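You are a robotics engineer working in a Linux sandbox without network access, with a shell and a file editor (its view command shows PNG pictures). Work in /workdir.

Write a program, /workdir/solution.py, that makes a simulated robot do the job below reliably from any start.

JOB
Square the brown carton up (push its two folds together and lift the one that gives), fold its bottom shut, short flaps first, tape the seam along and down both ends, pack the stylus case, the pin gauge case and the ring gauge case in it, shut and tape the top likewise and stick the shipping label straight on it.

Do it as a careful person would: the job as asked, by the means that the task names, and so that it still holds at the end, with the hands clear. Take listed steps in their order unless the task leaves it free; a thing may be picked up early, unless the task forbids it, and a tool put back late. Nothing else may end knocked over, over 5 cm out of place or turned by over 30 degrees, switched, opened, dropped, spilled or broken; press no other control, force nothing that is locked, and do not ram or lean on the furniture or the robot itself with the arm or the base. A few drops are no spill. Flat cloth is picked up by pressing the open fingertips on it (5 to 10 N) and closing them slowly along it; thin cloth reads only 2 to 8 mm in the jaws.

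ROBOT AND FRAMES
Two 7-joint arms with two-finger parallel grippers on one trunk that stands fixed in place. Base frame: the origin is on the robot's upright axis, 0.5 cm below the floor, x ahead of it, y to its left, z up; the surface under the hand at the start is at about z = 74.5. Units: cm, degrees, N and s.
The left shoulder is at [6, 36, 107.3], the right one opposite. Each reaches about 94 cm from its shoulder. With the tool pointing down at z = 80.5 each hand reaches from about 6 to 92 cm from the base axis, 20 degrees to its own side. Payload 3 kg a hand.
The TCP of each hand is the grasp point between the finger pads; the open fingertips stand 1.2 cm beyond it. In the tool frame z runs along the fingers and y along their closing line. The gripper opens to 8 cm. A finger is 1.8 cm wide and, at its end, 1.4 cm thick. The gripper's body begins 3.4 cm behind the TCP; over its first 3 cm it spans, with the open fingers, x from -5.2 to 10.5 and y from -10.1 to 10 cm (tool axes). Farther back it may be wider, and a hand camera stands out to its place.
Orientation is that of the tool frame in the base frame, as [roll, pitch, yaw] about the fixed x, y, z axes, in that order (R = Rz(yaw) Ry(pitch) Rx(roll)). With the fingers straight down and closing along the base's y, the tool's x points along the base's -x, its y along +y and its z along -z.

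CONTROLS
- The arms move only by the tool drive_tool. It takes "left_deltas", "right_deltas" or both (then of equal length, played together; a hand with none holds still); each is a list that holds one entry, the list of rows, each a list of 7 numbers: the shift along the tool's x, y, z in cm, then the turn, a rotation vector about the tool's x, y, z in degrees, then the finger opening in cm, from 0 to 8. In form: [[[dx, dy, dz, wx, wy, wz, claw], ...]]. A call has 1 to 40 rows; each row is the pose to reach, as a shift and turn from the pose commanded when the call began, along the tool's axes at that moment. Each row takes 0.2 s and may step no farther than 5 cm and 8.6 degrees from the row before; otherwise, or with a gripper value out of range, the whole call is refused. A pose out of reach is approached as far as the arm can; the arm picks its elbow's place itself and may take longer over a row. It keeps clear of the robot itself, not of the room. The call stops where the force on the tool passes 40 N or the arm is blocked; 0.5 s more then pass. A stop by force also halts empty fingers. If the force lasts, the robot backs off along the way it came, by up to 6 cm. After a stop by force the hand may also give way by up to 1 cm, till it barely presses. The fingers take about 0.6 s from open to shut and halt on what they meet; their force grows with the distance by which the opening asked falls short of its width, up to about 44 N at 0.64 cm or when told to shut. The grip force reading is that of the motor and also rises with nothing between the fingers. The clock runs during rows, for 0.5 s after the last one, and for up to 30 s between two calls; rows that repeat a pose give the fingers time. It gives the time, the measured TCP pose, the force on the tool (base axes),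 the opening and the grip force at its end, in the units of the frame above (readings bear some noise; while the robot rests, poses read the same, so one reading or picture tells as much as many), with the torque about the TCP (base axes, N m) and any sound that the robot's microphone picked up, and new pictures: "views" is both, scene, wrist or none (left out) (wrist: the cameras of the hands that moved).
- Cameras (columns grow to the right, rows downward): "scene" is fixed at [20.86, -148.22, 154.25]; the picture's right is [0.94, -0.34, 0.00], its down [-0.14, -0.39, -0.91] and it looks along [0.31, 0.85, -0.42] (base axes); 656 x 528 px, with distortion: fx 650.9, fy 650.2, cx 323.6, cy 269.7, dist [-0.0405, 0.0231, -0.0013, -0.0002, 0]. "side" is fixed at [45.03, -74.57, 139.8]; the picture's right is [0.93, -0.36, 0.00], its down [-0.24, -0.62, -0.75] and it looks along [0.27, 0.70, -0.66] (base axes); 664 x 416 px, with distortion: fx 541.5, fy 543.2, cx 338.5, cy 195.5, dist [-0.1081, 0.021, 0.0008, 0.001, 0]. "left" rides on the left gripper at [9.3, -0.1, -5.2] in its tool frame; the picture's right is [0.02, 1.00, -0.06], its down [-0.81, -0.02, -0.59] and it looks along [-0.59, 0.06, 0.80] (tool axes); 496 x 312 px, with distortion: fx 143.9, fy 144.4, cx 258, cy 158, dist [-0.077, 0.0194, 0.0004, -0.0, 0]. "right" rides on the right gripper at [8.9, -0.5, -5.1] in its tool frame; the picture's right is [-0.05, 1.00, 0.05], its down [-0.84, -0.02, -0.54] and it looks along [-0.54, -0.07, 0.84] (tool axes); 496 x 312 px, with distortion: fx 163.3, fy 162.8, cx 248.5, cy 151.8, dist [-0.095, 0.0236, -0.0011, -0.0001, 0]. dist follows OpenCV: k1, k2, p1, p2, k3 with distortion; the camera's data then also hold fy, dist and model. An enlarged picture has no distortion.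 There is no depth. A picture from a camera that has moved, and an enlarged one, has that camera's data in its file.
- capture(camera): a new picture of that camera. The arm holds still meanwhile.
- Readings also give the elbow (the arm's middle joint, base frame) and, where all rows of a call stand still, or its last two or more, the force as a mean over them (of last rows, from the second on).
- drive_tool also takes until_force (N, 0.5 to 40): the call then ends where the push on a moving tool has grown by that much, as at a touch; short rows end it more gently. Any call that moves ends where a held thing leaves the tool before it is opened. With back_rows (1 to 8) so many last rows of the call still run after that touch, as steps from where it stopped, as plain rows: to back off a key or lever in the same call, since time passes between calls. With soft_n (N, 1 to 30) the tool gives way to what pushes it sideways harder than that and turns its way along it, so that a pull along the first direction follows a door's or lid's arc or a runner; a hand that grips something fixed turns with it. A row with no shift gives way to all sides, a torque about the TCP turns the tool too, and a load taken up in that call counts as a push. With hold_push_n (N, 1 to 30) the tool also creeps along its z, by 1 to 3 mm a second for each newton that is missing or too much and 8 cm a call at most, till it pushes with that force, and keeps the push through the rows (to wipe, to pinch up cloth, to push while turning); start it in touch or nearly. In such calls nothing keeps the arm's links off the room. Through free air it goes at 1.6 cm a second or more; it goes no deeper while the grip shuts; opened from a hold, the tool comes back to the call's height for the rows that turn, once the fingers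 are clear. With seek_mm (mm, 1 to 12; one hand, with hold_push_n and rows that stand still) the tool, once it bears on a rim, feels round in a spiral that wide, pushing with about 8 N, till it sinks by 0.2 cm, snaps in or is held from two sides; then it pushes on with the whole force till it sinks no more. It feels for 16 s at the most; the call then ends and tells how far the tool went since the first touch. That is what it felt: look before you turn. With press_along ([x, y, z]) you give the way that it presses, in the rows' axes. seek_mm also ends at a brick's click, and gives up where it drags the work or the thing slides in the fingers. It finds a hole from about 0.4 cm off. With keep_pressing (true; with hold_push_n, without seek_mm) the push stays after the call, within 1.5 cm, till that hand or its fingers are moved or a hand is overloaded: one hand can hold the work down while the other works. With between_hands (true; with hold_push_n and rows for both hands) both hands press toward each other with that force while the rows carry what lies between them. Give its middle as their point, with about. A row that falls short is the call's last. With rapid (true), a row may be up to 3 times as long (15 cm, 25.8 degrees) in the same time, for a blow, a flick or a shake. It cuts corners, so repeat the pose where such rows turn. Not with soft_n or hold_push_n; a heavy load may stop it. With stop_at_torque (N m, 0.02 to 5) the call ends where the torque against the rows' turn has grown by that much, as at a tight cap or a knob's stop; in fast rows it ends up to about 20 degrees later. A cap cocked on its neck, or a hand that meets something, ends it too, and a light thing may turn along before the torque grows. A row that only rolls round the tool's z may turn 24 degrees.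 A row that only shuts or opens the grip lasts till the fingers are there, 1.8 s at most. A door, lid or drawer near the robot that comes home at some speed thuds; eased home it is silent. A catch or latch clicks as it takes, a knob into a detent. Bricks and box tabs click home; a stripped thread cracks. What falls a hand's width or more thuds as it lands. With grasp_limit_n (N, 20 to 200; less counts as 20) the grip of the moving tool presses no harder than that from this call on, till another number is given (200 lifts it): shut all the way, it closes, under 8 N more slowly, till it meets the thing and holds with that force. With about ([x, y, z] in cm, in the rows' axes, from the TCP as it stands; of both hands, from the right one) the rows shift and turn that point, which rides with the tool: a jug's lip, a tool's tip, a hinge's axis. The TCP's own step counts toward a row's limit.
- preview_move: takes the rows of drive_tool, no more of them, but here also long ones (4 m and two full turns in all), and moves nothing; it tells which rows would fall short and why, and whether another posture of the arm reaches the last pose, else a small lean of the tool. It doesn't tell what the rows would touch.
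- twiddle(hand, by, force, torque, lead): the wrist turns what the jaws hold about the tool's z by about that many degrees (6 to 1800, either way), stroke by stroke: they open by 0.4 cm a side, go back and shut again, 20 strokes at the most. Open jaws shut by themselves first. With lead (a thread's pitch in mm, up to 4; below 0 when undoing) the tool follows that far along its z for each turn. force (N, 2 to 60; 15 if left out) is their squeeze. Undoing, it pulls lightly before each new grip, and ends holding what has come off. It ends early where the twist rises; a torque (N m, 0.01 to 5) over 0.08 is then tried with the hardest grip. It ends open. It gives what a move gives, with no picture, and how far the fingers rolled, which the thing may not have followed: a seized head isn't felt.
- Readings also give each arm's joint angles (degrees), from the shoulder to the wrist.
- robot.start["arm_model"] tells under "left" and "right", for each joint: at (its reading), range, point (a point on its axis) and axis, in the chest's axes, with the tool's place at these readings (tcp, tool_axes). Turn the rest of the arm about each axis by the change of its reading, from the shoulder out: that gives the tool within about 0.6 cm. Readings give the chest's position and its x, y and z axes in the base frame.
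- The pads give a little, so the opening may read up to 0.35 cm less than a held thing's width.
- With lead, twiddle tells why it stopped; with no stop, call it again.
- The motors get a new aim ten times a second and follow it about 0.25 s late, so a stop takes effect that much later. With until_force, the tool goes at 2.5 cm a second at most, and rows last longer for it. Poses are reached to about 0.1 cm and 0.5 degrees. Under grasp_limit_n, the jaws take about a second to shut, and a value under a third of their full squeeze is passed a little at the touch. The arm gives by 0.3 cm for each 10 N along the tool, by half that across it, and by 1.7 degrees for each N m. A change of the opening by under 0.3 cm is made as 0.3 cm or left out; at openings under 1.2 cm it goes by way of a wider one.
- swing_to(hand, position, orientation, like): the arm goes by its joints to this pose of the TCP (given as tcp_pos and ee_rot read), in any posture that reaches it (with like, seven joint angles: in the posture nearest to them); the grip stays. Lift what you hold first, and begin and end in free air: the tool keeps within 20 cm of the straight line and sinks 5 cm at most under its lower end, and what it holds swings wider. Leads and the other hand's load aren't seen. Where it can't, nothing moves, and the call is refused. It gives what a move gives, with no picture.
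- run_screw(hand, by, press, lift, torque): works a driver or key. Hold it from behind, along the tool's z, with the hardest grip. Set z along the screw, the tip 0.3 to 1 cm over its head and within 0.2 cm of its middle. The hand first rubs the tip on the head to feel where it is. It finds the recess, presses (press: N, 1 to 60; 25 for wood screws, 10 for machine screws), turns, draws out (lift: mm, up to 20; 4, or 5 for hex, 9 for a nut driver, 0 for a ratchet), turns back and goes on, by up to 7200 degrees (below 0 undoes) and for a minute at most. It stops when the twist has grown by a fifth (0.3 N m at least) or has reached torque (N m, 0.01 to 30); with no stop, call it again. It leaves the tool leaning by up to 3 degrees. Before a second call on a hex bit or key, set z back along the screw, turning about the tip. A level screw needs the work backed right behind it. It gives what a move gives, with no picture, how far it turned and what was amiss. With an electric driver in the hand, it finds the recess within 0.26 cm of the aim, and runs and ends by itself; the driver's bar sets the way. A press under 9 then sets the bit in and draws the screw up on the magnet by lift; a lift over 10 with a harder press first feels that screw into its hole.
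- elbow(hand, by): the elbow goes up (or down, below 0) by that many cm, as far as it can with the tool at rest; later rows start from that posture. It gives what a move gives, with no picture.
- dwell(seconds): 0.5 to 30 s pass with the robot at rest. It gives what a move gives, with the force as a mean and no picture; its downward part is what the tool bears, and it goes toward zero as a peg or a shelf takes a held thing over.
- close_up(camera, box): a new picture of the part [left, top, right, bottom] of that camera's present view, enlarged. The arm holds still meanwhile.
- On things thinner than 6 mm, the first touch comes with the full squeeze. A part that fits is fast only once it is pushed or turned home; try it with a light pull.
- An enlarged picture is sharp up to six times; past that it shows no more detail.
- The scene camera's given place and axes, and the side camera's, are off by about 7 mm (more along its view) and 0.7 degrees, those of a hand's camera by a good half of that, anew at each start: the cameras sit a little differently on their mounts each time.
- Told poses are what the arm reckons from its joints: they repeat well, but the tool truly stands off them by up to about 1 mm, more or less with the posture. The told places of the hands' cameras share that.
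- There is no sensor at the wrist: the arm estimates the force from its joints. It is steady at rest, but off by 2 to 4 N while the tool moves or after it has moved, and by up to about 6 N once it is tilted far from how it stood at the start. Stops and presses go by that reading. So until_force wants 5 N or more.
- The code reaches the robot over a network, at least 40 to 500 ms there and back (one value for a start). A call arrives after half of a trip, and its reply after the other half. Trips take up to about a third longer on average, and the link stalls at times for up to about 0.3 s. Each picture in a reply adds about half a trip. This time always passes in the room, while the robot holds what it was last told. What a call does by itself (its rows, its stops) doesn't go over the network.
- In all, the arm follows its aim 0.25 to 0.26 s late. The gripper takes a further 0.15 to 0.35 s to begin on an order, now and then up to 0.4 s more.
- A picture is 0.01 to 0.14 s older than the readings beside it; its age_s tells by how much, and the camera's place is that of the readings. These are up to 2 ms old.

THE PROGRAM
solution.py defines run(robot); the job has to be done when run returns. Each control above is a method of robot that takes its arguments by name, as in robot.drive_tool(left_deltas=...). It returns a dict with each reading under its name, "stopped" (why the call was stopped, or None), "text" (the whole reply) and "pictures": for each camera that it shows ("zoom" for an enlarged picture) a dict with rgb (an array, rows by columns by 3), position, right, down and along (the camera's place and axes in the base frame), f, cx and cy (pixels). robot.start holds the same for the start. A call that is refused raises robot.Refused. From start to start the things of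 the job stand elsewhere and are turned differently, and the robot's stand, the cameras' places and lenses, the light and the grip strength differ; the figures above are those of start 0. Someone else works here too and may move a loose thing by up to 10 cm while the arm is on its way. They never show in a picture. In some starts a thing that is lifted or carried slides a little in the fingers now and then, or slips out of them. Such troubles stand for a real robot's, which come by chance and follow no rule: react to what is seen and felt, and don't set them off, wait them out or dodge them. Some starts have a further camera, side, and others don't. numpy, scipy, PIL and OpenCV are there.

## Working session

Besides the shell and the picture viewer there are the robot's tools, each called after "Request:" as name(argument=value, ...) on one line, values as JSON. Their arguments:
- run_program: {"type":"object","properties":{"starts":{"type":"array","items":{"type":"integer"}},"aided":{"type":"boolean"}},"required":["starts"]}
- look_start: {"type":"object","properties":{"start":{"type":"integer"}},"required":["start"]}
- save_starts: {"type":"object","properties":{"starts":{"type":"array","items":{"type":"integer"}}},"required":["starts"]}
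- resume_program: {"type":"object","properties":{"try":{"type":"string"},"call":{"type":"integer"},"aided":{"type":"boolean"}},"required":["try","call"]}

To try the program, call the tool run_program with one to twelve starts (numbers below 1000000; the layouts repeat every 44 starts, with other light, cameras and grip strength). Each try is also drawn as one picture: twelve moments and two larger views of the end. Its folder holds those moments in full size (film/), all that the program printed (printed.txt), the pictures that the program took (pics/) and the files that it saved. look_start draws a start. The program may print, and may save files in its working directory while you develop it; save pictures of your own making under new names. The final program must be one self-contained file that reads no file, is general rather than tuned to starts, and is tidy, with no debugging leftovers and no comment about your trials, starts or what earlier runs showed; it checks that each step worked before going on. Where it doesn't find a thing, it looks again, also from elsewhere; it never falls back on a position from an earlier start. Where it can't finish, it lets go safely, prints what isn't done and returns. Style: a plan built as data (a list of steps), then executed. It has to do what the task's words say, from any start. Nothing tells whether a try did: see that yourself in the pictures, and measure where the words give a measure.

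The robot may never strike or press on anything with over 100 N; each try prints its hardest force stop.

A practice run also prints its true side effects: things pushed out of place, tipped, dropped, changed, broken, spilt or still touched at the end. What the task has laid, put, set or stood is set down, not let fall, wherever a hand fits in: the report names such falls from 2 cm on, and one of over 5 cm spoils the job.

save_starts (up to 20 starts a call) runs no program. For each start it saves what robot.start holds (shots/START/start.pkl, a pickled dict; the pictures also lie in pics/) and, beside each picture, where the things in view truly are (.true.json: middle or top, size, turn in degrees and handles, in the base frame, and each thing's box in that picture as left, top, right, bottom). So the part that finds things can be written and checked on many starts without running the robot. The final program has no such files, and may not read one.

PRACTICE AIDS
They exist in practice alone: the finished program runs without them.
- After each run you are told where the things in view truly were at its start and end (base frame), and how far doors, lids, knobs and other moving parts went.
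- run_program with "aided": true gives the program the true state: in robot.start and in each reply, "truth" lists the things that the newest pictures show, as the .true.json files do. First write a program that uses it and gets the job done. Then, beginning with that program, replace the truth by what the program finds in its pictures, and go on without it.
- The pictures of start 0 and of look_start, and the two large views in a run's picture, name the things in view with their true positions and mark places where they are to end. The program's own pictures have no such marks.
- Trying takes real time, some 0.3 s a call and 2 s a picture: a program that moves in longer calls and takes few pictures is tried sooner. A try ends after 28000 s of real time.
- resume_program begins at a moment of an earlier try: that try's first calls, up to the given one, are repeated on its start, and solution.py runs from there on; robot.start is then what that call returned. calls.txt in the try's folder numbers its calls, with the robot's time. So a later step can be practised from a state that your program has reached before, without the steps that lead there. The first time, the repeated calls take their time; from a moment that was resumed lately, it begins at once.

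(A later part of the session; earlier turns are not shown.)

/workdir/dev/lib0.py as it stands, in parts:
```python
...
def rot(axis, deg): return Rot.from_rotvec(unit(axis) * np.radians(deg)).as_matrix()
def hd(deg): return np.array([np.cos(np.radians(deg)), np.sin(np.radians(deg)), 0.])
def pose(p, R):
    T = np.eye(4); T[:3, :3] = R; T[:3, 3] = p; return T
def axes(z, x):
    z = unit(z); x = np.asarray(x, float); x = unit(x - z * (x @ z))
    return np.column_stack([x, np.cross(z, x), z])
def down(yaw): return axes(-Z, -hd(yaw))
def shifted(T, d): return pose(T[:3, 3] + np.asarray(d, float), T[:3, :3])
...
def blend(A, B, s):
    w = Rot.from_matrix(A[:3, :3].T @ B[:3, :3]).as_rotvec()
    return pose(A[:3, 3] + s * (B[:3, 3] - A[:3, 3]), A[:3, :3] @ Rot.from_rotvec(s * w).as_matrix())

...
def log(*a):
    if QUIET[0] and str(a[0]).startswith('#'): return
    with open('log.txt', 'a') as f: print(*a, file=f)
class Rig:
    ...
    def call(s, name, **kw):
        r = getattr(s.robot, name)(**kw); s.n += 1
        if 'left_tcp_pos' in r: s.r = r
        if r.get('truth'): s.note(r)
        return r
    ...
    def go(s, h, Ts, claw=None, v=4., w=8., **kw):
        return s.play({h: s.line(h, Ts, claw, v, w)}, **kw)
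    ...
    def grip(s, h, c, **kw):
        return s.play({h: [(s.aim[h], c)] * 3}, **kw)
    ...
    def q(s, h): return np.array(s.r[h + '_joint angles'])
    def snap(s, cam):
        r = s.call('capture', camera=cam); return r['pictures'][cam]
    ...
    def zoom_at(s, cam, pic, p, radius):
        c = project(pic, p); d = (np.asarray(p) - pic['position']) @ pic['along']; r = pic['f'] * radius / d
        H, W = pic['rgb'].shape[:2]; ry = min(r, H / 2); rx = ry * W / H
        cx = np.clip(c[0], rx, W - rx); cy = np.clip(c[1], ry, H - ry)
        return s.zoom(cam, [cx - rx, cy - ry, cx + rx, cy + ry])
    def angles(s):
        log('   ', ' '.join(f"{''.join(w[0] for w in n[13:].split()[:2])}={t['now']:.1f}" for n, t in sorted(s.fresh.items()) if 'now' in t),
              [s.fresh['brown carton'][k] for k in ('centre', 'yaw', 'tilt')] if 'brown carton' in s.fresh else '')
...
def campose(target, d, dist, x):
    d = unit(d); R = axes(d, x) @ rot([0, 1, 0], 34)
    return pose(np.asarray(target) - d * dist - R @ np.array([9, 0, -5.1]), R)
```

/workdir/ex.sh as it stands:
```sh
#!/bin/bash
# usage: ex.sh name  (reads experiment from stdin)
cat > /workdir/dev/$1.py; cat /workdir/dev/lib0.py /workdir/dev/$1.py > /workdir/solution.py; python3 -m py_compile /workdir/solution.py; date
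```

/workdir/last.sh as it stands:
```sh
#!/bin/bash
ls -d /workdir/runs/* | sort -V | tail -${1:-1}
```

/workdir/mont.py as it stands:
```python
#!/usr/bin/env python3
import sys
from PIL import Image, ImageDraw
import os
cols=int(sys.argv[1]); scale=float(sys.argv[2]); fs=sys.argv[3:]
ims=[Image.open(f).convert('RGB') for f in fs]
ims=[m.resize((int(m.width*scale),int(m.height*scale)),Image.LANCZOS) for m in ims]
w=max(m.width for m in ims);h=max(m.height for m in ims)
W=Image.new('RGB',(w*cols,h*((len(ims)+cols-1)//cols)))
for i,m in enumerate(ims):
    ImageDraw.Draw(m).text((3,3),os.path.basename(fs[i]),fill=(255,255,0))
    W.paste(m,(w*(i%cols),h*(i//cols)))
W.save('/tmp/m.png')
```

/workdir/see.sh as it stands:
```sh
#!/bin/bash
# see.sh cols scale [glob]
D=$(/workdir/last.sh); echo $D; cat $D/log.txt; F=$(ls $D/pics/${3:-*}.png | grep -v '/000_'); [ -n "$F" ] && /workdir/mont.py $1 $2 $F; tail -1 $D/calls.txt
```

Request:
resume_program(try="018_start1", call=15, aided=true)

```text
start 1: the program ran to its end; ended at 55 s after 15 calls; force stops 0; side effects: parcel gun is still touched; picture: runs/021_start1/film.png
truly, at the start (base frame, cm): stylus case middle [55.9, 24.4, 75.4], turned 127.0 degrees; brown carton inside top [61.3, 3.8, 80.9], turned -160.0 degrees; pin gauge case middle [79.9, 12.8, 75.6], turned 36.0 degrees; ring gauge case middle [67.4, 29.4, 75.7], turned -129.0 degrees; shipping label middle [76.0, 38.6, 81.5], turned -48.0 degrees; brown carton left top flap middle [68.2, -5.7, 74.8], turned to 0.0 degrees (shut 90.0, open 0.0); brown carton front top flap middle [65.3, -7.2, 74.2], turned to 0.0 degrees (shut 90.0, open 0.0); brown carton back top flap middle [53.1, -11.7, 75.0], turned to 0.0 degrees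 (shut 90.0, open 0.0); label feeder middle [77.9, 40.3, 77.8], turned -48.0 degrees; brown carton left wall middle [65.6, 1.3, 74.8], turned to 2.0 degrees (shut 90.0, open 0.0); brown carton right top flap middle [50.0, -12.4, 74.4], turned to -0.0 degrees (shut 90.0, open 0.0); brown carton back wall middle [50.4, -4.3, 75.0], turned to 178.0 degrees (shut 90.0, open 0.0); red tape gun middle [75.2, -26.1, 76.9], turned 39.0 degrees; brown carton right wall middle [47.4, -5.4, 74.4], turned to 2.0 degrees (shut 90.0, open 0.0); yellow lead plug middle [48.3, 62.8, 74.7], turned 134.0 degrees; brown carton left bottom flap middle [63.0, 8.3, 74.8], turned to 0.0 degrees (shut 90.0, open 0.0)
truly, at the end (base frame, cm): brown carton middle [62.6, 0.2, 74.2], turned -160.0 degrees; stylus case middle [55.9, 24.4, 75.4], turned 127.0 degrees; brown carton inside top [61.3, 3.8, 80.9], turned -160.0 degrees; pin gauge case middle [79.9, 12.8, 75.6], turned 36.0 degrees; ring gauge case middle [67.4, 29.4, 75.7], turned -129.0 degrees; shipping label middle [76.0, 38.6, 81.5], turned -48.0 degrees; red tape gun middle [64.2, -3.1, 86.2], turned -180.0 degrees; brown carton left top flap middle [68.2, -5.7, 74.8], turned to 0.4 degrees (shut 90.0, open 0.0); brown carton left wall middle [65.6, 1.3, 74.8], turned to 2.0 degrees (shut 90.0, open 0.0); brown carton front top flap middle [65.3, -7.2, 74.2], turned to 0.0 degrees (shut 90.0, open 0.0); brown carton left bottom flap middle [63.0, 8.3, 74.8], turned to 0.0 degrees (shut 90.0, open 0.0); brown carton front bottom flap middle [59.9, 7.5, 74.2], turned to 0.0 degrees (shut 90.0, open 0.0); brown carton back top flap middle [53.1, -11.7, 75.0], turned to 0.0 degrees (shut 90.0, open 0.0); brown carton back wall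 middle [50.4, -4.3, 75.0], turned to 178.0 degrees (shut 90.0, open 0.0); brown carton back bottom flap middle [47.7, 3.0, 75.0], turned to 0.0 degrees (shut 90.0, open 0.0); brown carton right top flap middle [50.0, -12.4, 74.4], turned to 0.0 degrees (shut 90.0, open 0.0)
truly, parts that move: brown carton left top flap turns from 90 (shut) to 0 (open) degrees: 0 at the start, 0 to 0.4 on the way, 0.4 at the end; brown carton front top flap turns from 90 (shut) to 0 (open) degrees: 0 at the start, 0 to 0 on the way, 0 at the end; brown carton back top flap turns from 90 (shut) to 0 (open) degrees: 0 at the start, 0 to 0 on the way, 0 at the end; brown carton left wall turns from 90 (shut) to 0 (open) degrees: 2 at the start, 2 to 2 on the way, 2 at the end; brown carton right top flap turns from 90 (shut) to 0 (open) degrees: -0 at the start, -0 to -0 on the way, 0 at the end; brown carton back wall turns from 90 (shut) to 0 (open) degrees: 178 at the start, 178 to 178 on the way, 178 at the end; brown carton right wall turns from 90 (shut) to 0 (open) degrees: 2 at the start, 2 to 2 on the way, 2 at the end; brown carton left bottom flap turns from 90 (shut) to 0 (open) degrees: 0 at the start, 0 to 0 on the way, 0 at the end
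```

```bash
cd /workdir && ./see.sh 3 1 '*zoom'
```

```text
/workdir/runs/021_start1
#1 t=27.7 l:[51.91 20.75 91.12] e=0.09,0.3 F=[-1.   1.6 -1.5] g=8.0 
#2 t=30.1 r:[69.64 -2.62 98.7 ] e=0.10,0.4 F=[-0.7  0.9 -1.3] g=2.2 
#4 t=34.0 r:[66.46 -2.69 95.04] e=0.27,0.2 F=[0.  2.2 4.9] g=2.2 
   T [-0.15, 0.01, -0.11] [50.4, -4.3, 75.0]
#6 t=36.8 r:[62.5  -2.7  95.18] e=0.41,0.6 F=[2.4 2.1 7.6] g=2.2 
   T [-0.25, -0.14, 0.14] [50.4, -4.3, 75.0]
#8 t=42.2 r:[52.48 -2.61 95.26] e=0.40,0.3 F=[ 1.2 -0.4  8.3] g=2.2 
   T [-0.02, 0.02, 0.07] [50.3, -4.3, 74.9]
#10 t=44.7 r:[50.44 -2.65 97.03] e=0.12,0.2 F=[ 0.   1.3 -2.4] g=2.2 
   T [-0.13, 0.16, 0.0] [50.4, -4.3, 75.0]
#12 t=51.1 r:[62.41 -2.7  92.45] e=0.10,0.5 F=[-2.3  0.4 -3.1] g=2.2 
   T [-0.14, -0.15, -0.09] [50.4, -4.3, 75.0]
#14 t=54.6 r:[66.47 -2.73 90.38] e=0.08,0.3 F=[-1.1 -0.7 -1.4] g=2.2 
   T [-0.15, -0.19, -0.1] [50.4, -4.3, 75.0]
30 54.9 s close_up
```

View /tmp/m.png

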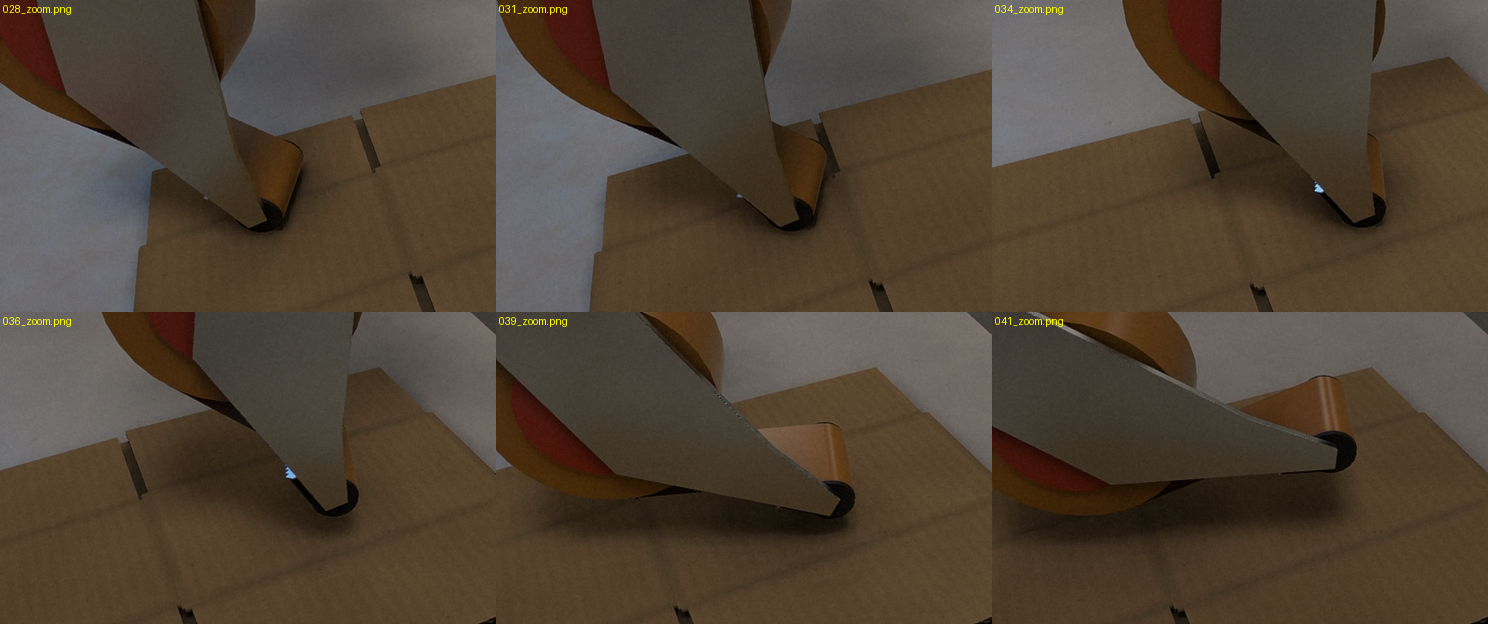

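```bash
cd /workdir && ./ex.sh g1 <<'E'
X=np.array([1.,0,0]);Y=np.array([0,1.,0])
def run(robot):
    g = Rig(robot)
    GT = pose([5, 0, -.3], axes(-Z, -X) @ rot(Y, -17))
    def P(x, h, phi, y=-3, yaw=0):
        R = rot(Z, yaw) @ rot(Y, phi) @ np.column_stack([-Z, X, -Y])
        return pose(np.array([x, y, 76.35 + h]) - R @ [23.4, -3.6, 0], R) @ GT
    pic = g.snap('left')
    def see(x): g.zoom_at('left', pic, [x, -3, 78], 10); log('   T', g.r['right_wrist_torque'])
    g.go('right', P(60, 2, -45))
    g.go('right', P(60, -.7, -45), v=.4); g.call('dwell', seconds=1)
    g.go('right', P(52, -.7, -45), v=.7); see(56)
    g.go('right', P(60, -.7, -45), v=.7); see(56)
    g.go('right', [P(60, 2, -45), P(60, 2, 0), P(60, 2, 35)])
    g.go('right', P(60, -.7, 35), v=.4); g.call('dwell', seconds=1)
    g.go('right', P(52, -.7, 35), v=.7); see(56)
    g.go('right', [P(52, 3, 35), P(55, 4, 0)])
    g.go('left', campose([64, 0, 78], [.5, -1, -1], 42, Z)); pic = g.snap('left')
    g.go('right', [P(66, 4, -10, .3, -35), P(66, 2, -20, .3, -70)])
    g.go('right', P(66, -.7, -20, .3, -70), v=.4); g.call('dwell', seconds=1); see(64)
    g.go('right', P(63.3, -.7, -20, 7.8, -70), v=.6); see(64)
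    g.go('right', P(63.3, 3, -20, 7.8, -70), v=.6); see(64)
E
```

```text
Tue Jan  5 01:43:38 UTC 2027
```

Request:
resume_program(try="021_start1", call=17, aided=true)

```text
start 1: the program ran to its end; ended at 75 s after 24 calls; force stops 0; side effects: parcel gun is still touched; picture: runs/022_start1/film.png
truly, at the start (base frame, cm): stylus case middle [55.9, 24.4, 75.4], turned 127.0 degrees; brown carton inside top [61.3, 3.8, 80.9], turned -160.0 degrees; pin gauge case middle [79.9, 12.8, 75.6], turned 36.0 degrees; ring gauge case middle [67.4, 29.4, 75.7], turned -129.0 degrees; shipping label middle [76.0, 38.6, 81.5], turned -48.0 degrees; brown carton left top flap middle [68.2, -5.7, 74.8], turned to 0.0 degrees (shut 90.0, open 0.0); brown carton front top flap middle [65.3, -7.2, 74.2], turned to 0.0 degrees (shut 90.0, open 0.0); brown carton back top flap middle [53.1, -11.7, 75.0], turned to 0.0 degrees (shut 90.0, open 0.0); label feeder middle [77.9, 40.3, 77.8], turned -48.0 degrees; brown carton left wall middle [65.6, 1.3, 74.8], turned to 2.0 degrees (shut 90.0, open 0.0); brown carton right top flap middle [50.0, -12.4, 74.4], turned to -0.0 degrees (shut 90.0, open 0.0); brown carton back wall middle [50.4, -4.3, 75.0], turned to 178.0 degrees (shut 90.0, open 0.0); red tape gun middle [75.2, -26.1, 76.9], turned 39.0 degrees; brown carton right wall middle [47.4, -5.4, 74.4], turned to 2.0 degrees (shut 90.0, open 0.0); yellow lead plug middle [48.3, 62.8, 74.7], turned 134.0 degrees; brown carton left bottom flap middle [63.0, 8.3, 74.8], turned to 0.0 degrees (shut 90.0, open 0.0)
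truly, at the end (base frame, cm): brown carton middle [62.6, 0.2, 74.2], turned -160.0 degrees; stylus case middle [55.9, 24.4, 75.4], turned 127.0 degrees; brown carton inside top [61.3, 3.8, 80.9], turned -160.0 degrees; pin gauge case middle [79.9, 12.8, 75.6], turned 36.0 degrees; ring gauge case middle [67.4, 29.4, 75.7], turned -129.0 degrees; shipping label middle [76.0, 38.6, 81.5], turned -48.0 degrees; red tape gun middle [63.5, 7.6, 94.4], turned -71.0 degrees; brown carton left bottom flap middle [63.0, 8.3, 74.8], turned to 0.4 degrees (shut 90.0, open 0.0); brown carton front bottom flap middle [59.9, 7.5, 74.2], turned to 0.0 degrees (shut 90.0, open 0.0); brown carton left wall middle [65.6, 1.3, 74.8], turned to 2.0 degrees (shut 90.0, open 0.0); brown carton back bottom flap middle [47.7, 3.0, 75.0], turned to 0.0 degrees (shut 90.0, open 0.0); brown carton left top flap middle [68.2, -5.7, 74.8], turned to 0.0 degrees (shut 90.0, open 0.0); brown carton front top flap middle [65.3, -7.2, 74.2], turned to 0.0 degrees (shut 90.0, open 0.0); brown carton back wall middle [50.4, -4.3, 75.0], turned to 178.0 degrees (shut 90.0, open 0.0); brown carton right bottom flap middle [44.8, 1.6, 74.4], turned to 0.0 degrees (shut 90.0, open 0.0); brown carton right wall middle [47.4, -5.4, 74.4], turned to 2.0 degrees (shut 90.0, open 0.0)
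truly, parts that move: brown carton left top flap turns from 90 (shut) to 0 (open) degrees: 0 at the start, 0 to 0 on the way, 0 at the end; brown carton front top flap turns from 90 (shut) to 0 (open) degrees: 0 at the start, 0 to 0 on the way, 0 at the end; brown carton back top flap turns from 90 (shut) to 0 (open) degrees: 0 at the start, 0 to 0 on the way, 0 at the end; brown carton left wall turns from 90 (shut) to 0 (open) degrees: 2 at the start, 2 to 2 on the way, 2 at the end; brown carton right top flap turns from 90 (shut) to 0 (open) degrees: -0 at the start, -0 to -0 on the way, -0 at the end; brown carton back wall turns from 90 (shut) to 0 (open) degrees: 178 at the start, 178 to 178 on the way, 178 at the end; brown carton right wall turns from 90 (shut) to 0 (open) degrees: 2 at the start, 2 to 2 on the way, 2 at the end; brown carton left bottom flap turns from 90 (shut) to 0 (open) degrees: 0 at the start, 0 to 0.4 on the way, 0.4 at the end
```

```bash
cd /workdir && ./see.sh 3 1 '*zoom'
```

```text
/workdir/runs/022_start1
#2 t=32.6 r:[49.54 -2.84 93.92] e=0.14,0.5 F=[ 0.7 -0.5 -2. ] g=2.2 
#3 t=34.8 r:[49.57 -2.73 91.53] e=0.33,1.5 F=[-2.9 -0.3  6.4] g=2.2 
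#5 t=39.8 r:[41.56 -2.85 91.44] e=0.28,1.4 F=[-0.5  0.6  4.5] g=2.21 
   T [-0.19, -0.55, -0.22]
#7 t=43.4 r:[49.51 -2.76 91.44] e=0.24,1.2 F=[-1.8  0.7  5.3] g=2.21 
   T [-0.27, -0.47, -0.12]
#9 t=47.2 r:[73.54 -2.71 91.36] e=0.04,0.5 F=[ 0.2 -0.1 -3.1] g=2.2 
#10 t=49.4 r:[73.52 -2.72 88.77] e=0.12,1.6 F=[-1.6  0.6  3.5] g=2.26 
#12 t=54.4 r:[65.5  -2.81 88.75] e=0.14,1.1 F=[0.4 0.5 1.3] g=2.27 
   T [0.12, 0.64, 0.03]
#14 t=56.8 r:[58.59 -2.8  98.79] e=0.11,0.3 F=[-0.3 -0.4 -4.1] g=2.2 
#15 t=58.4 l:[51.82 24.52 96.33] e=0.13,0.2 F=[-2.7  3.2 -1.9] g=8.0 
#17 t=63.6 r:[65.33  3.05 96.93] e=0.11,0.5 F=[ 0.2 -2.  -0.2] g=2.2 
#18 t=65.8 r:[65.3   3.13 94.77] e=0.60,0.3 F=[-1.9  0.4 14.5] g=2.2 
   T [-0.09, 0.26, -0.14]
#21 t=71.6 r:[62.65 10.5  94.69] e=0.54,1.0 F=[ 0.5 -0.7 11.9] g=2.21 
   T [-0.56, 0.17, -0.07]
#23 t=74.3 r:[62.64 10.54 97.9 ] e=0.11,0.5 F=[-2.3 -1.  -1.1] g=2.2 
   T [0.19, 0.33, -0.14]
41 74.6 s close_up
```

View /tmp/m.png

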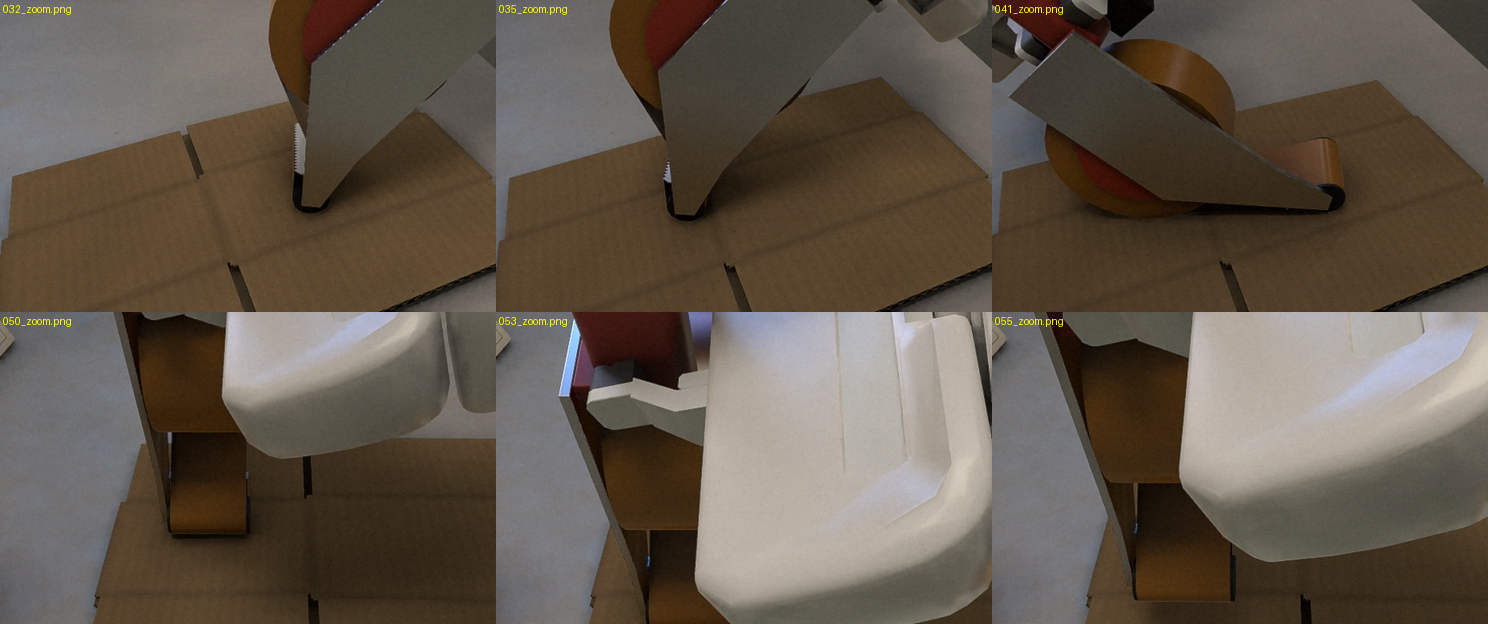

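```bash
cd /workdir && ls runs/022_start1/film; python3 -c "
from PIL import Image; print(Image.open('runs/022_start1/film.png').size)"; ./mont.py 3 1 runs/003_start1/pics/00[1-6]_zoom.png
```

```text
00_23s.png
01_30s.png
02_30s.png
03_37s.png
04_43s.png
05_49s.png
06_49s.png
07_55s.png
08_64s.png
09_72s.png
10_72s.png
11_75s.png
(1280, 1000)
```

View /workdir/runs/022_start1/film.png

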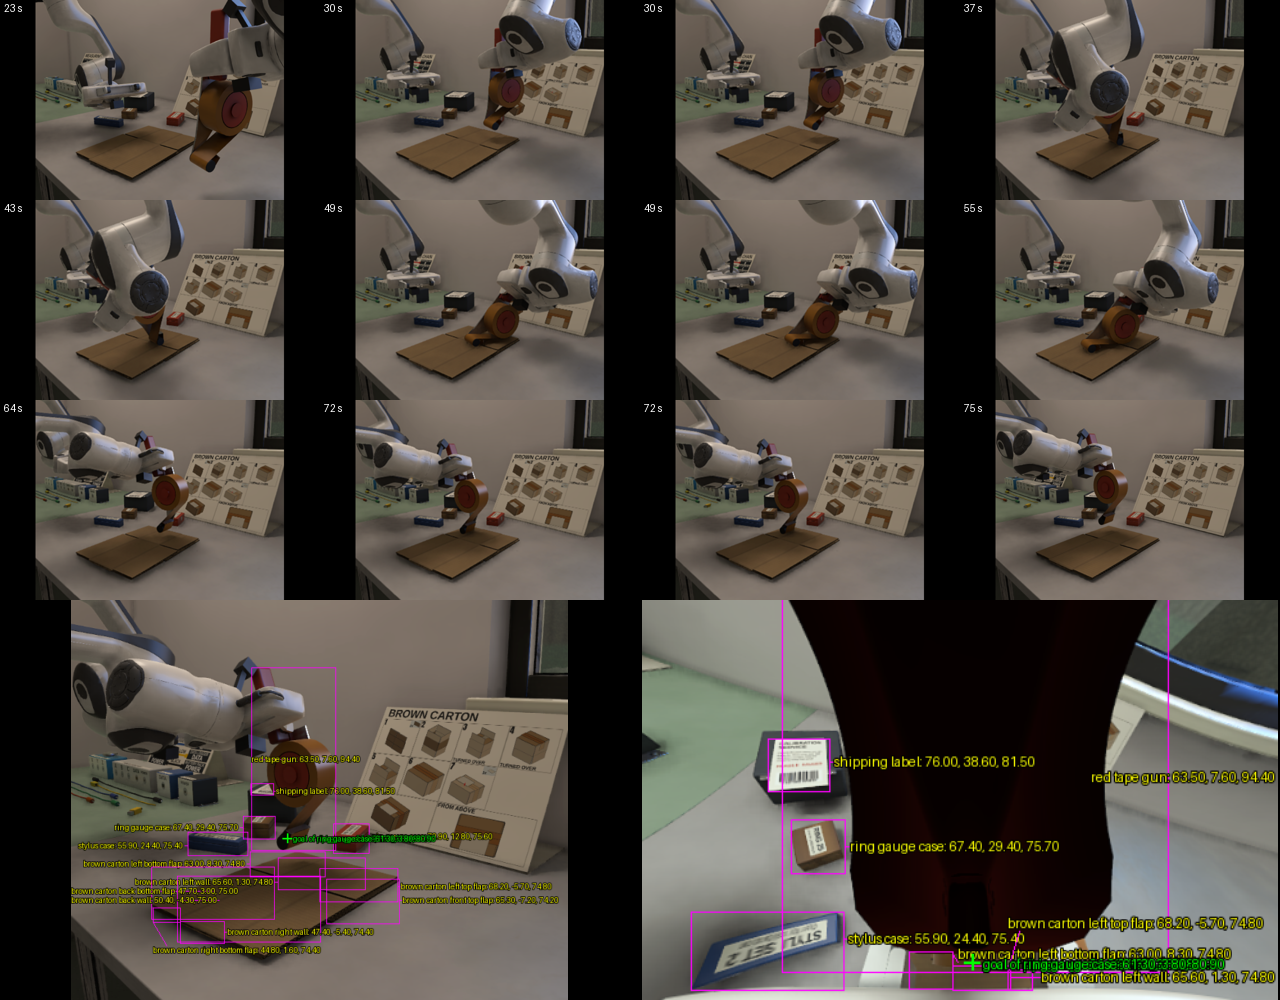

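View /tmp/m.png

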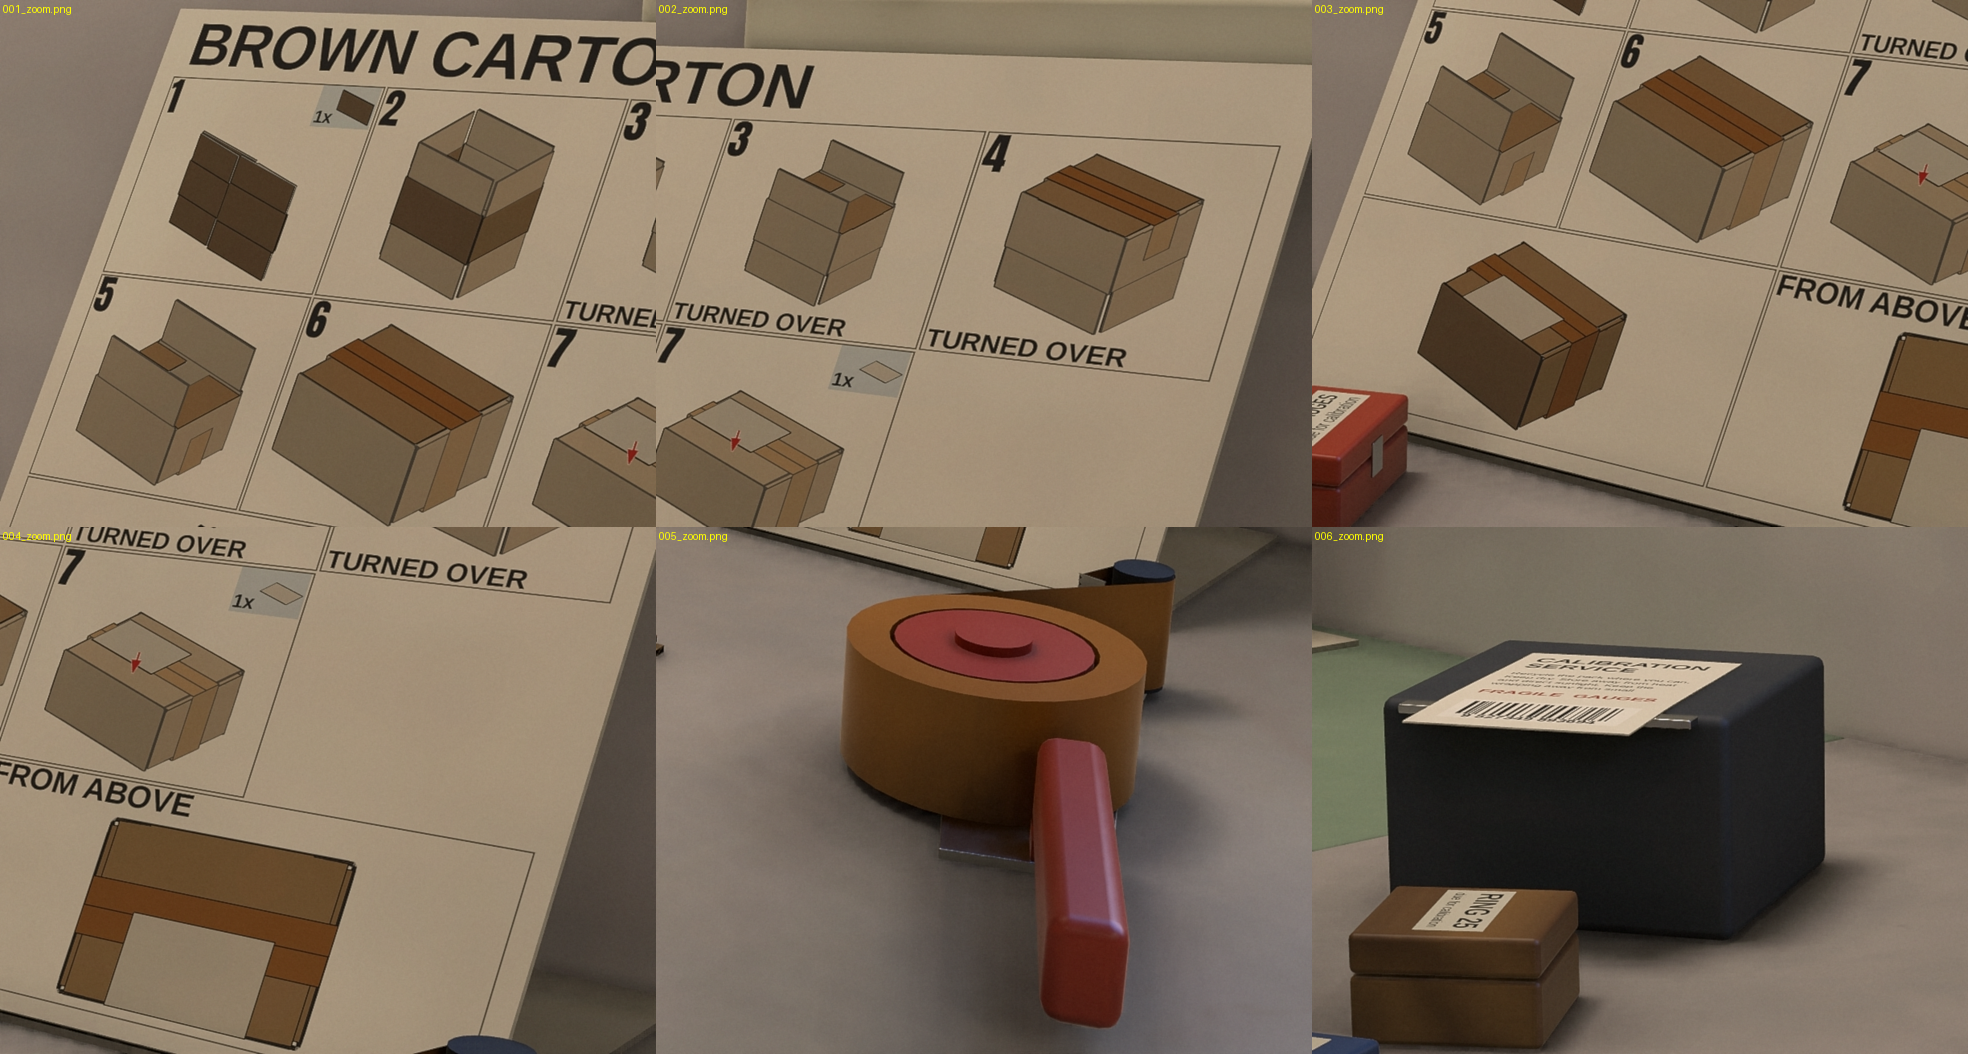

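```bash
cd /workdir
cat >> dev/lib0.py <<'E'
X=np.array([1.,0,0]);Y=np.array([0,1.,0])
E
./ex.sh s1 <<'E'
def run(robot):
    g = Rig(robot)
    pic = g.snap('scene')
    for n, t in g.fresh.items():
        if 'carton' in n: log(n, t.get('centre'), t.get('pivot'), t.get('handles'))
    def see(): g.zoom_at('scene', pic, [54, -25, 86], 22); g.angles()
    g.go('right', [shifted(g.aim['right'], [0,-3,8]), pose([60, -58, 110], down(0))])
    R = axes(hd(-25), hd(-115))
    T = pose([43.0, -29, 87.5], R)
    g.go('left', [shifted(g.aim['left'], [0, 6, 12]), pose([36, -12, 92], R), shifted(T, -5*X)], claw=4); log(g.q('left'))
    g.go('left', T, v=1.5); see()
    g.grip('left', 0); g.angles()
    T1 = shifted(T, 4*Z)
    g.go('left', T1, v=1); see()
    T2 = pose([60, -22, 74.85+24.6-1.1+3], rot(Y, 90) @ R)
    g.go('left', [shifted(blend(T1, T2, .5), 6*Z), T2], v=2, w=5); see(); log(g.q('left'))
    g.go('left', shifted(T2, -3*Z), v=.5); see()
    g.grip('left', 3); g.go('left', shifted(T2, 8*Z)); see()
    for n, t in g.fresh.items():
        if 'carton' in n: log(n, t.get('centre'), t.get('pivot'), t.get('handles'))
E
```

```text
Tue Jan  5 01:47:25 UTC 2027
```

Request:
resume_program(try="016_start2", call=42, aided=true)

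```text
start 2: the program ran to its end; ended at 91 s after 15 calls; force stops 0; side effects: none; picture: runs/023_start2/film.png
truly, at the start (base frame, cm): brown carton middle [64.6, -13.0, 75.0], turned -87.0 degrees; stylus case middle [64.8, 15.0, 76.2], turned -15.0 degrees; brown carton inside top [60.2, -13.2, 82.4], turned -87.0 degrees; pin gauge case middle [62.2, 3.1, 76.4], turned -134.0 degrees; ring gauge case middle [76.2, 5.6, 76.5], turned -95.0 degrees; shipping label middle [86.7, 12.5, 82.4], turned -100.0 degrees; brown carton back bottom flap middle [56.6, -27.9, 75.9], turned to 0.0 degrees (shut 90.0, open 0.0); brown carton right bottom flap middle [57.2, -30.5, 75.3], turned to -0.0 degrees (shut 90.0, open 0.0); brown carton back wall middle [65.3, -27.4, 75.9], turned to 178.0 degrees (shut 90.0, open 0.0); brown carton right wall middle [65.5, -30.1, 75.3], turned to 2.0 degrees (shut 90.0, open 0.0); brown carton front bottom flap middle [55.9, -13.5, 75.0], turned to 0.0 degrees (shut 90.0, open 0.0); brown carton left bottom flap middle [56.1, -10.8, 75.7], turned to 0.0 degrees (shut 90.0, open 0.0); brown carton back top flap middle [74.0, -27.0, 75.9], turned to 0.0 degrees (shut 90.0, open 0.0); brown carton right top flap middle [73.8, -29.6, 75.3], turned to -0.0 degrees (shut 90.0, open 0.0); brown carton left wall middle [64.5, -10.4, 75.7], turned to 2.0 degrees (shut 90.0, open 0.0); brown carton front top flap middle [73.3, -12.6, 75.0], turned to 0.0 degrees (shut 90.0, open 0.0)
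truly, at the end (base frame, cm): brown carton middle [54.2, -25.0, 75.0], turned -90.0 degrees; stylus case middle [64.8, 15.0, 76.2], turned -15.0 degrees; brown carton inside top [49.8, -25.0, 82.4], turned -90.0 degrees; pin gauge case middle [62.2, 3.1, 76.4], turned -134.0 degrees; ring gauge case middle [76.2, 5.6, 76.5], turned -95.0 degrees; shipping label middle [86.7, 12.5, 82.4], turned -100.0 degrees; brown carton back top flap middle [62.9, -33.0, 87.5], turned to 0.0 degrees (shut 90.0, open 0.0); brown carton back wall middle [54.2, -33.0, 87.5], turned to 123.4 degrees (shut 90.0, open 0.0); brown carton left top flap middle [62.6, -19.0, 81.4], turned to -0.0 degrees (shut 90.0, open 0.0); brown carton back bottom flap middle [45.5, -33.0, 87.5], turned to 0.0 degrees (shut 90.0, open 0.0); brown carton left wall middle [54.2, -19.0, 81.4], turned to 56.6 degrees (shut 90.0, open 0.0); brown carton left bottom flap middle [45.9, -19.0, 81.4], turned to -0.0 degrees (shut 90.0, open 0.0); brown carton right top flap middle [62.5, -39.0, 81.1], turned to -0.0 degrees (shut 90.0, open 0.0); brown carton right wall middle [54.2, -39.0, 81.2], turned to 56.6 degrees (shut 90.0, open 0.0); brown carton front top flap middle [62.9, -25.1, 75.0], turned to 0.0 degrees (shut 90.0, open 0.0); brown carton right bottom flap middle [45.9, -39.0, 81.1], turned to -0.0 degrees (shut 90.0, open 0.0)
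truly, parts that move: brown carton back bottom flap turns from 90 (shut) to 0 (open) degrees: 0 at the start, 0 to 0 on the way, 0 at the end; brown carton right bottom flap turns from 90 (shut) to 0 (open) degrees: -0 at the start, -0 to -0 on the way, -0 at the end; brown carton back wall turns from 90 (shut) to 0 (open) degrees: 178 at the start, 45 to 178 on the way, 123.4 at the end; brown carton right wall turns from 90 (shut) to 0 (open) degrees: 2 at the start, 2 to 135 on the way, 56.6 at the end; brown carton front bottom flap turns from 90 (shut) to 0 (open) degrees: 0 at the start, 0 to 0 on the way, 0 at the end; brown carton left bottom flap turns from 90 (shut) to 0 (open) degrees: 0 at the start, 0 to 0 on the way, -0 at the end; brown carton back top flap turns from 90 (shut) to 0 (open) degrees: 0 at the start, 0 to 0 on the way, 0 at the end; brown carton right top flap turns from 90 (shut) to 0 (open) degrees: -0 at the start, -0 to -0 on the way, -0 at the end
```

```bash
cd /workdir && ./see.sh 3 .7 '*zoom'
```

```text
/workdir/runs/023_start2
brown carton [54.2, -25.0, 75.0] None None
brown carton inside None None None
brown carton left wall [54.2, -19.0, 81.4] [54.2, -23.1, 87.3] None
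brown carton right wall [54.2, -39.0, 81.2] [54.2, -34.9, 75.2] None
brown carton back wall [54.2, -33.0, 87.5] [54.2, -42.8, 87.3] None
brown carton left bottom flap [45.9, -19.0, 81.4] [49.6, -19.0, 81.4] [[43.1, -20.3, 83.3]]
brown carton left top flap [62.6, -19.0, 81.4] [58.9, -19.0, 81.4] [[65.4, -19.0, 81.4]]
brown carton right bottom flap [45.9, -39.0, 81.1] [49.5, -39.0, 81.1] [[43.0, -37.7, 79.2]]
brown carton right top flap [62.5, -39.0, 81.1] [58.8, -39.0, 81.1] [[65.4, -39.0, 81.1]]
brown carton back bottom flap [45.5, -33.0, 87.5] [49.2, -33.0, 87.5] [[42.6, -36.2, 87.5]]
brown carton back top flap [62.9, -33.0, 87.5] [59.2, -33.0, 87.5] [[65.8, -33.0, 87.5]]
brown carton front bottom flap [45.5, -25.0, 75.0] [49.2, -25.0, 75.0] [[42.7, -21.8, 75.0]]
#2 t=68.9 r:[ 60.04 -58.16 109.83] e=0.24,0.5 F=[-0.8  2.  -0.5] g=3.96 
#3 t=74.3 l:[ 43.75 -10.07  91.14] e=20.12,40.8 F=[-2.5  2.3  0.9] g=4.0 left hand out of reach, approached as far as the arm can: row 12 (row 12: the arm would meet the robot's body; short by 1.8 cm and 9.0 degrees)
[137.2  79.9 -75.8 132.5 164.   36.5  35.2]
#4 t=75.3 l:[ 43.79 -10.27  91.11] e=19.09,40.3 F=[-3.1  2.2  0.2] g=4.0 left hand out of reach, approached as far as the arm can: row 1 (row 1: the arm would meet the robot's body; short by 1.3 cm and 3.0 degrees)
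    bb=0.0 bt=0.0 bw=123.4 fb=0.0 ft=0.0 lb=-0.0 lt=-0.0 lw=56.6 rb=-0.0 rt=-0.0 rw=56.6 [[54.2, -25.0, 75.0], -90.0, 0]
#6 t=78.4 l:[ 43.79 -10.26  91.11] e=0.01,0.0 F=[-3.   2.1  0.1] g=0.0 
    bb=0.0 bt=0.0 bw=123.4 fb=0.0 ft=0.0 lb=-0.0 lt=-0.0 lw=56.6 rb=-0.0 rt=-0.0 rw=56.6 [[54.2, -25.0, 75.0], -90.0, 0]
#7 t=79.3 l:[ 43.79 -10.26  91.11] e=18.76,40.3 F=[-2.9  2.1  0.3] g=0.0 left hand out of reach, approached as far as the arm can: row 1 (row 1: the arm would meet the robot's body; short by 1.0 cm and 2.0 degrees)
    bb=0.0 bt=0.0 bw=123.4 fb=0.0 ft=0.0 lb=-0.0 lt=-0.0 lw=56.6 rb=-0.0 rt=-0.0 rw=56.6 [[54.2, -25.0, 75.0], -90.0, 0]
#9 t=84.7 l:[ 60.02 -22.06 101.29] e=0.09,0.3 F=[-0.2  0.7  0.2] g=0.0 
    bb=0.0 bt=0.0 bw=123.4 ft=0.0 lb=-0.0 lt=-0.0 lw=56.6 rb=-0.0 rt=-0.0 rw=56.6 [[54.2, -25.0, 75.0], -90.0, 0]
[ 81.3  58.5 -64.7  71.1  76.1  72.1 105.2]
#11 t=87.1 l:[ 59.98 -22.09  98.27] e=0.12,0.2 F=[-0.9 -0.7  0.9] g=0.0 
    bb=0.0 bt=0.0 bw=123.4 fb=0.0 ft=0.0 lb=-0.0 lt=-0.0 lw=56.6 rt=-0.0 rw=56.6 [[54.2, -25.0, 75.0], -90.0, 0]
#13 t=89.2 l:[ 59.99 -22.06  98.29] e=0.09,0.2 F=[-0.7 -0.7  0.9] g=2.99 
#14 t=90.6 l:[ 60.02 -22.   109.27] e=0.08,0.2 F=[-0.8 -0.4  0.3] g=2.99 
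    bb=0.0 bt=0.0 bw=123.4 ft=0.0 lb=-0.0 lt=-0.0 lw=56.6 rb=-0.0 rt=-0.0 rw=56.6 [[54.2, -25.0, 75.0], -90.0, 0]
brown carton [54.2, -25.0, 75.0] None None
brown carton inside None None None
brown carton back top flap [62.9, -33.0, 87.5] [59.2, -33.0, 87.5] [[65.8, -33.0, 87.5]]
brown carton back wall [54.2, -33.0, 87.5] [54.2, -42.8, 87.3] None
brown carton left top flap [62.6, -19.0, 81.4] [58.9, -19.0, 81.4] [[65.4, -19.0, 81.4]]
brown carton back bottom flap [45.5, -33.0, 87.5] [49.2, -33.0, 87.5] [[42.6, -36.2, 87.5]]
brown carton left wall [54.2, -19.0, 81.4] [54.2, -23.1, 87.3] None
brown carton left bottom flap [45.9, -19.0, 81.4] [49.6, -19.0, 81.4] [[43.1, -20.3, 83.3]]
brown carton right top flap [62.5, -39.0, 81.1] [58.8, -39.0, 81.1] [[65.4, -39.0, 81.1]]
brown carton right wall [54.2, -39.0, 81.2] [54.2, -34.9, 75.2] None
brown carton front top flap [62.9, -25.1, 75.0] [59.3, -25.1, 75.0] [[65.8, -25.1, 75.0]]
brown carton right bottom flap [45.9, -39.0, 81.1] [49.5, -39.0, 81.1] [[43.0, -37.7, 79.2]]
57 90.8 s close_up
```

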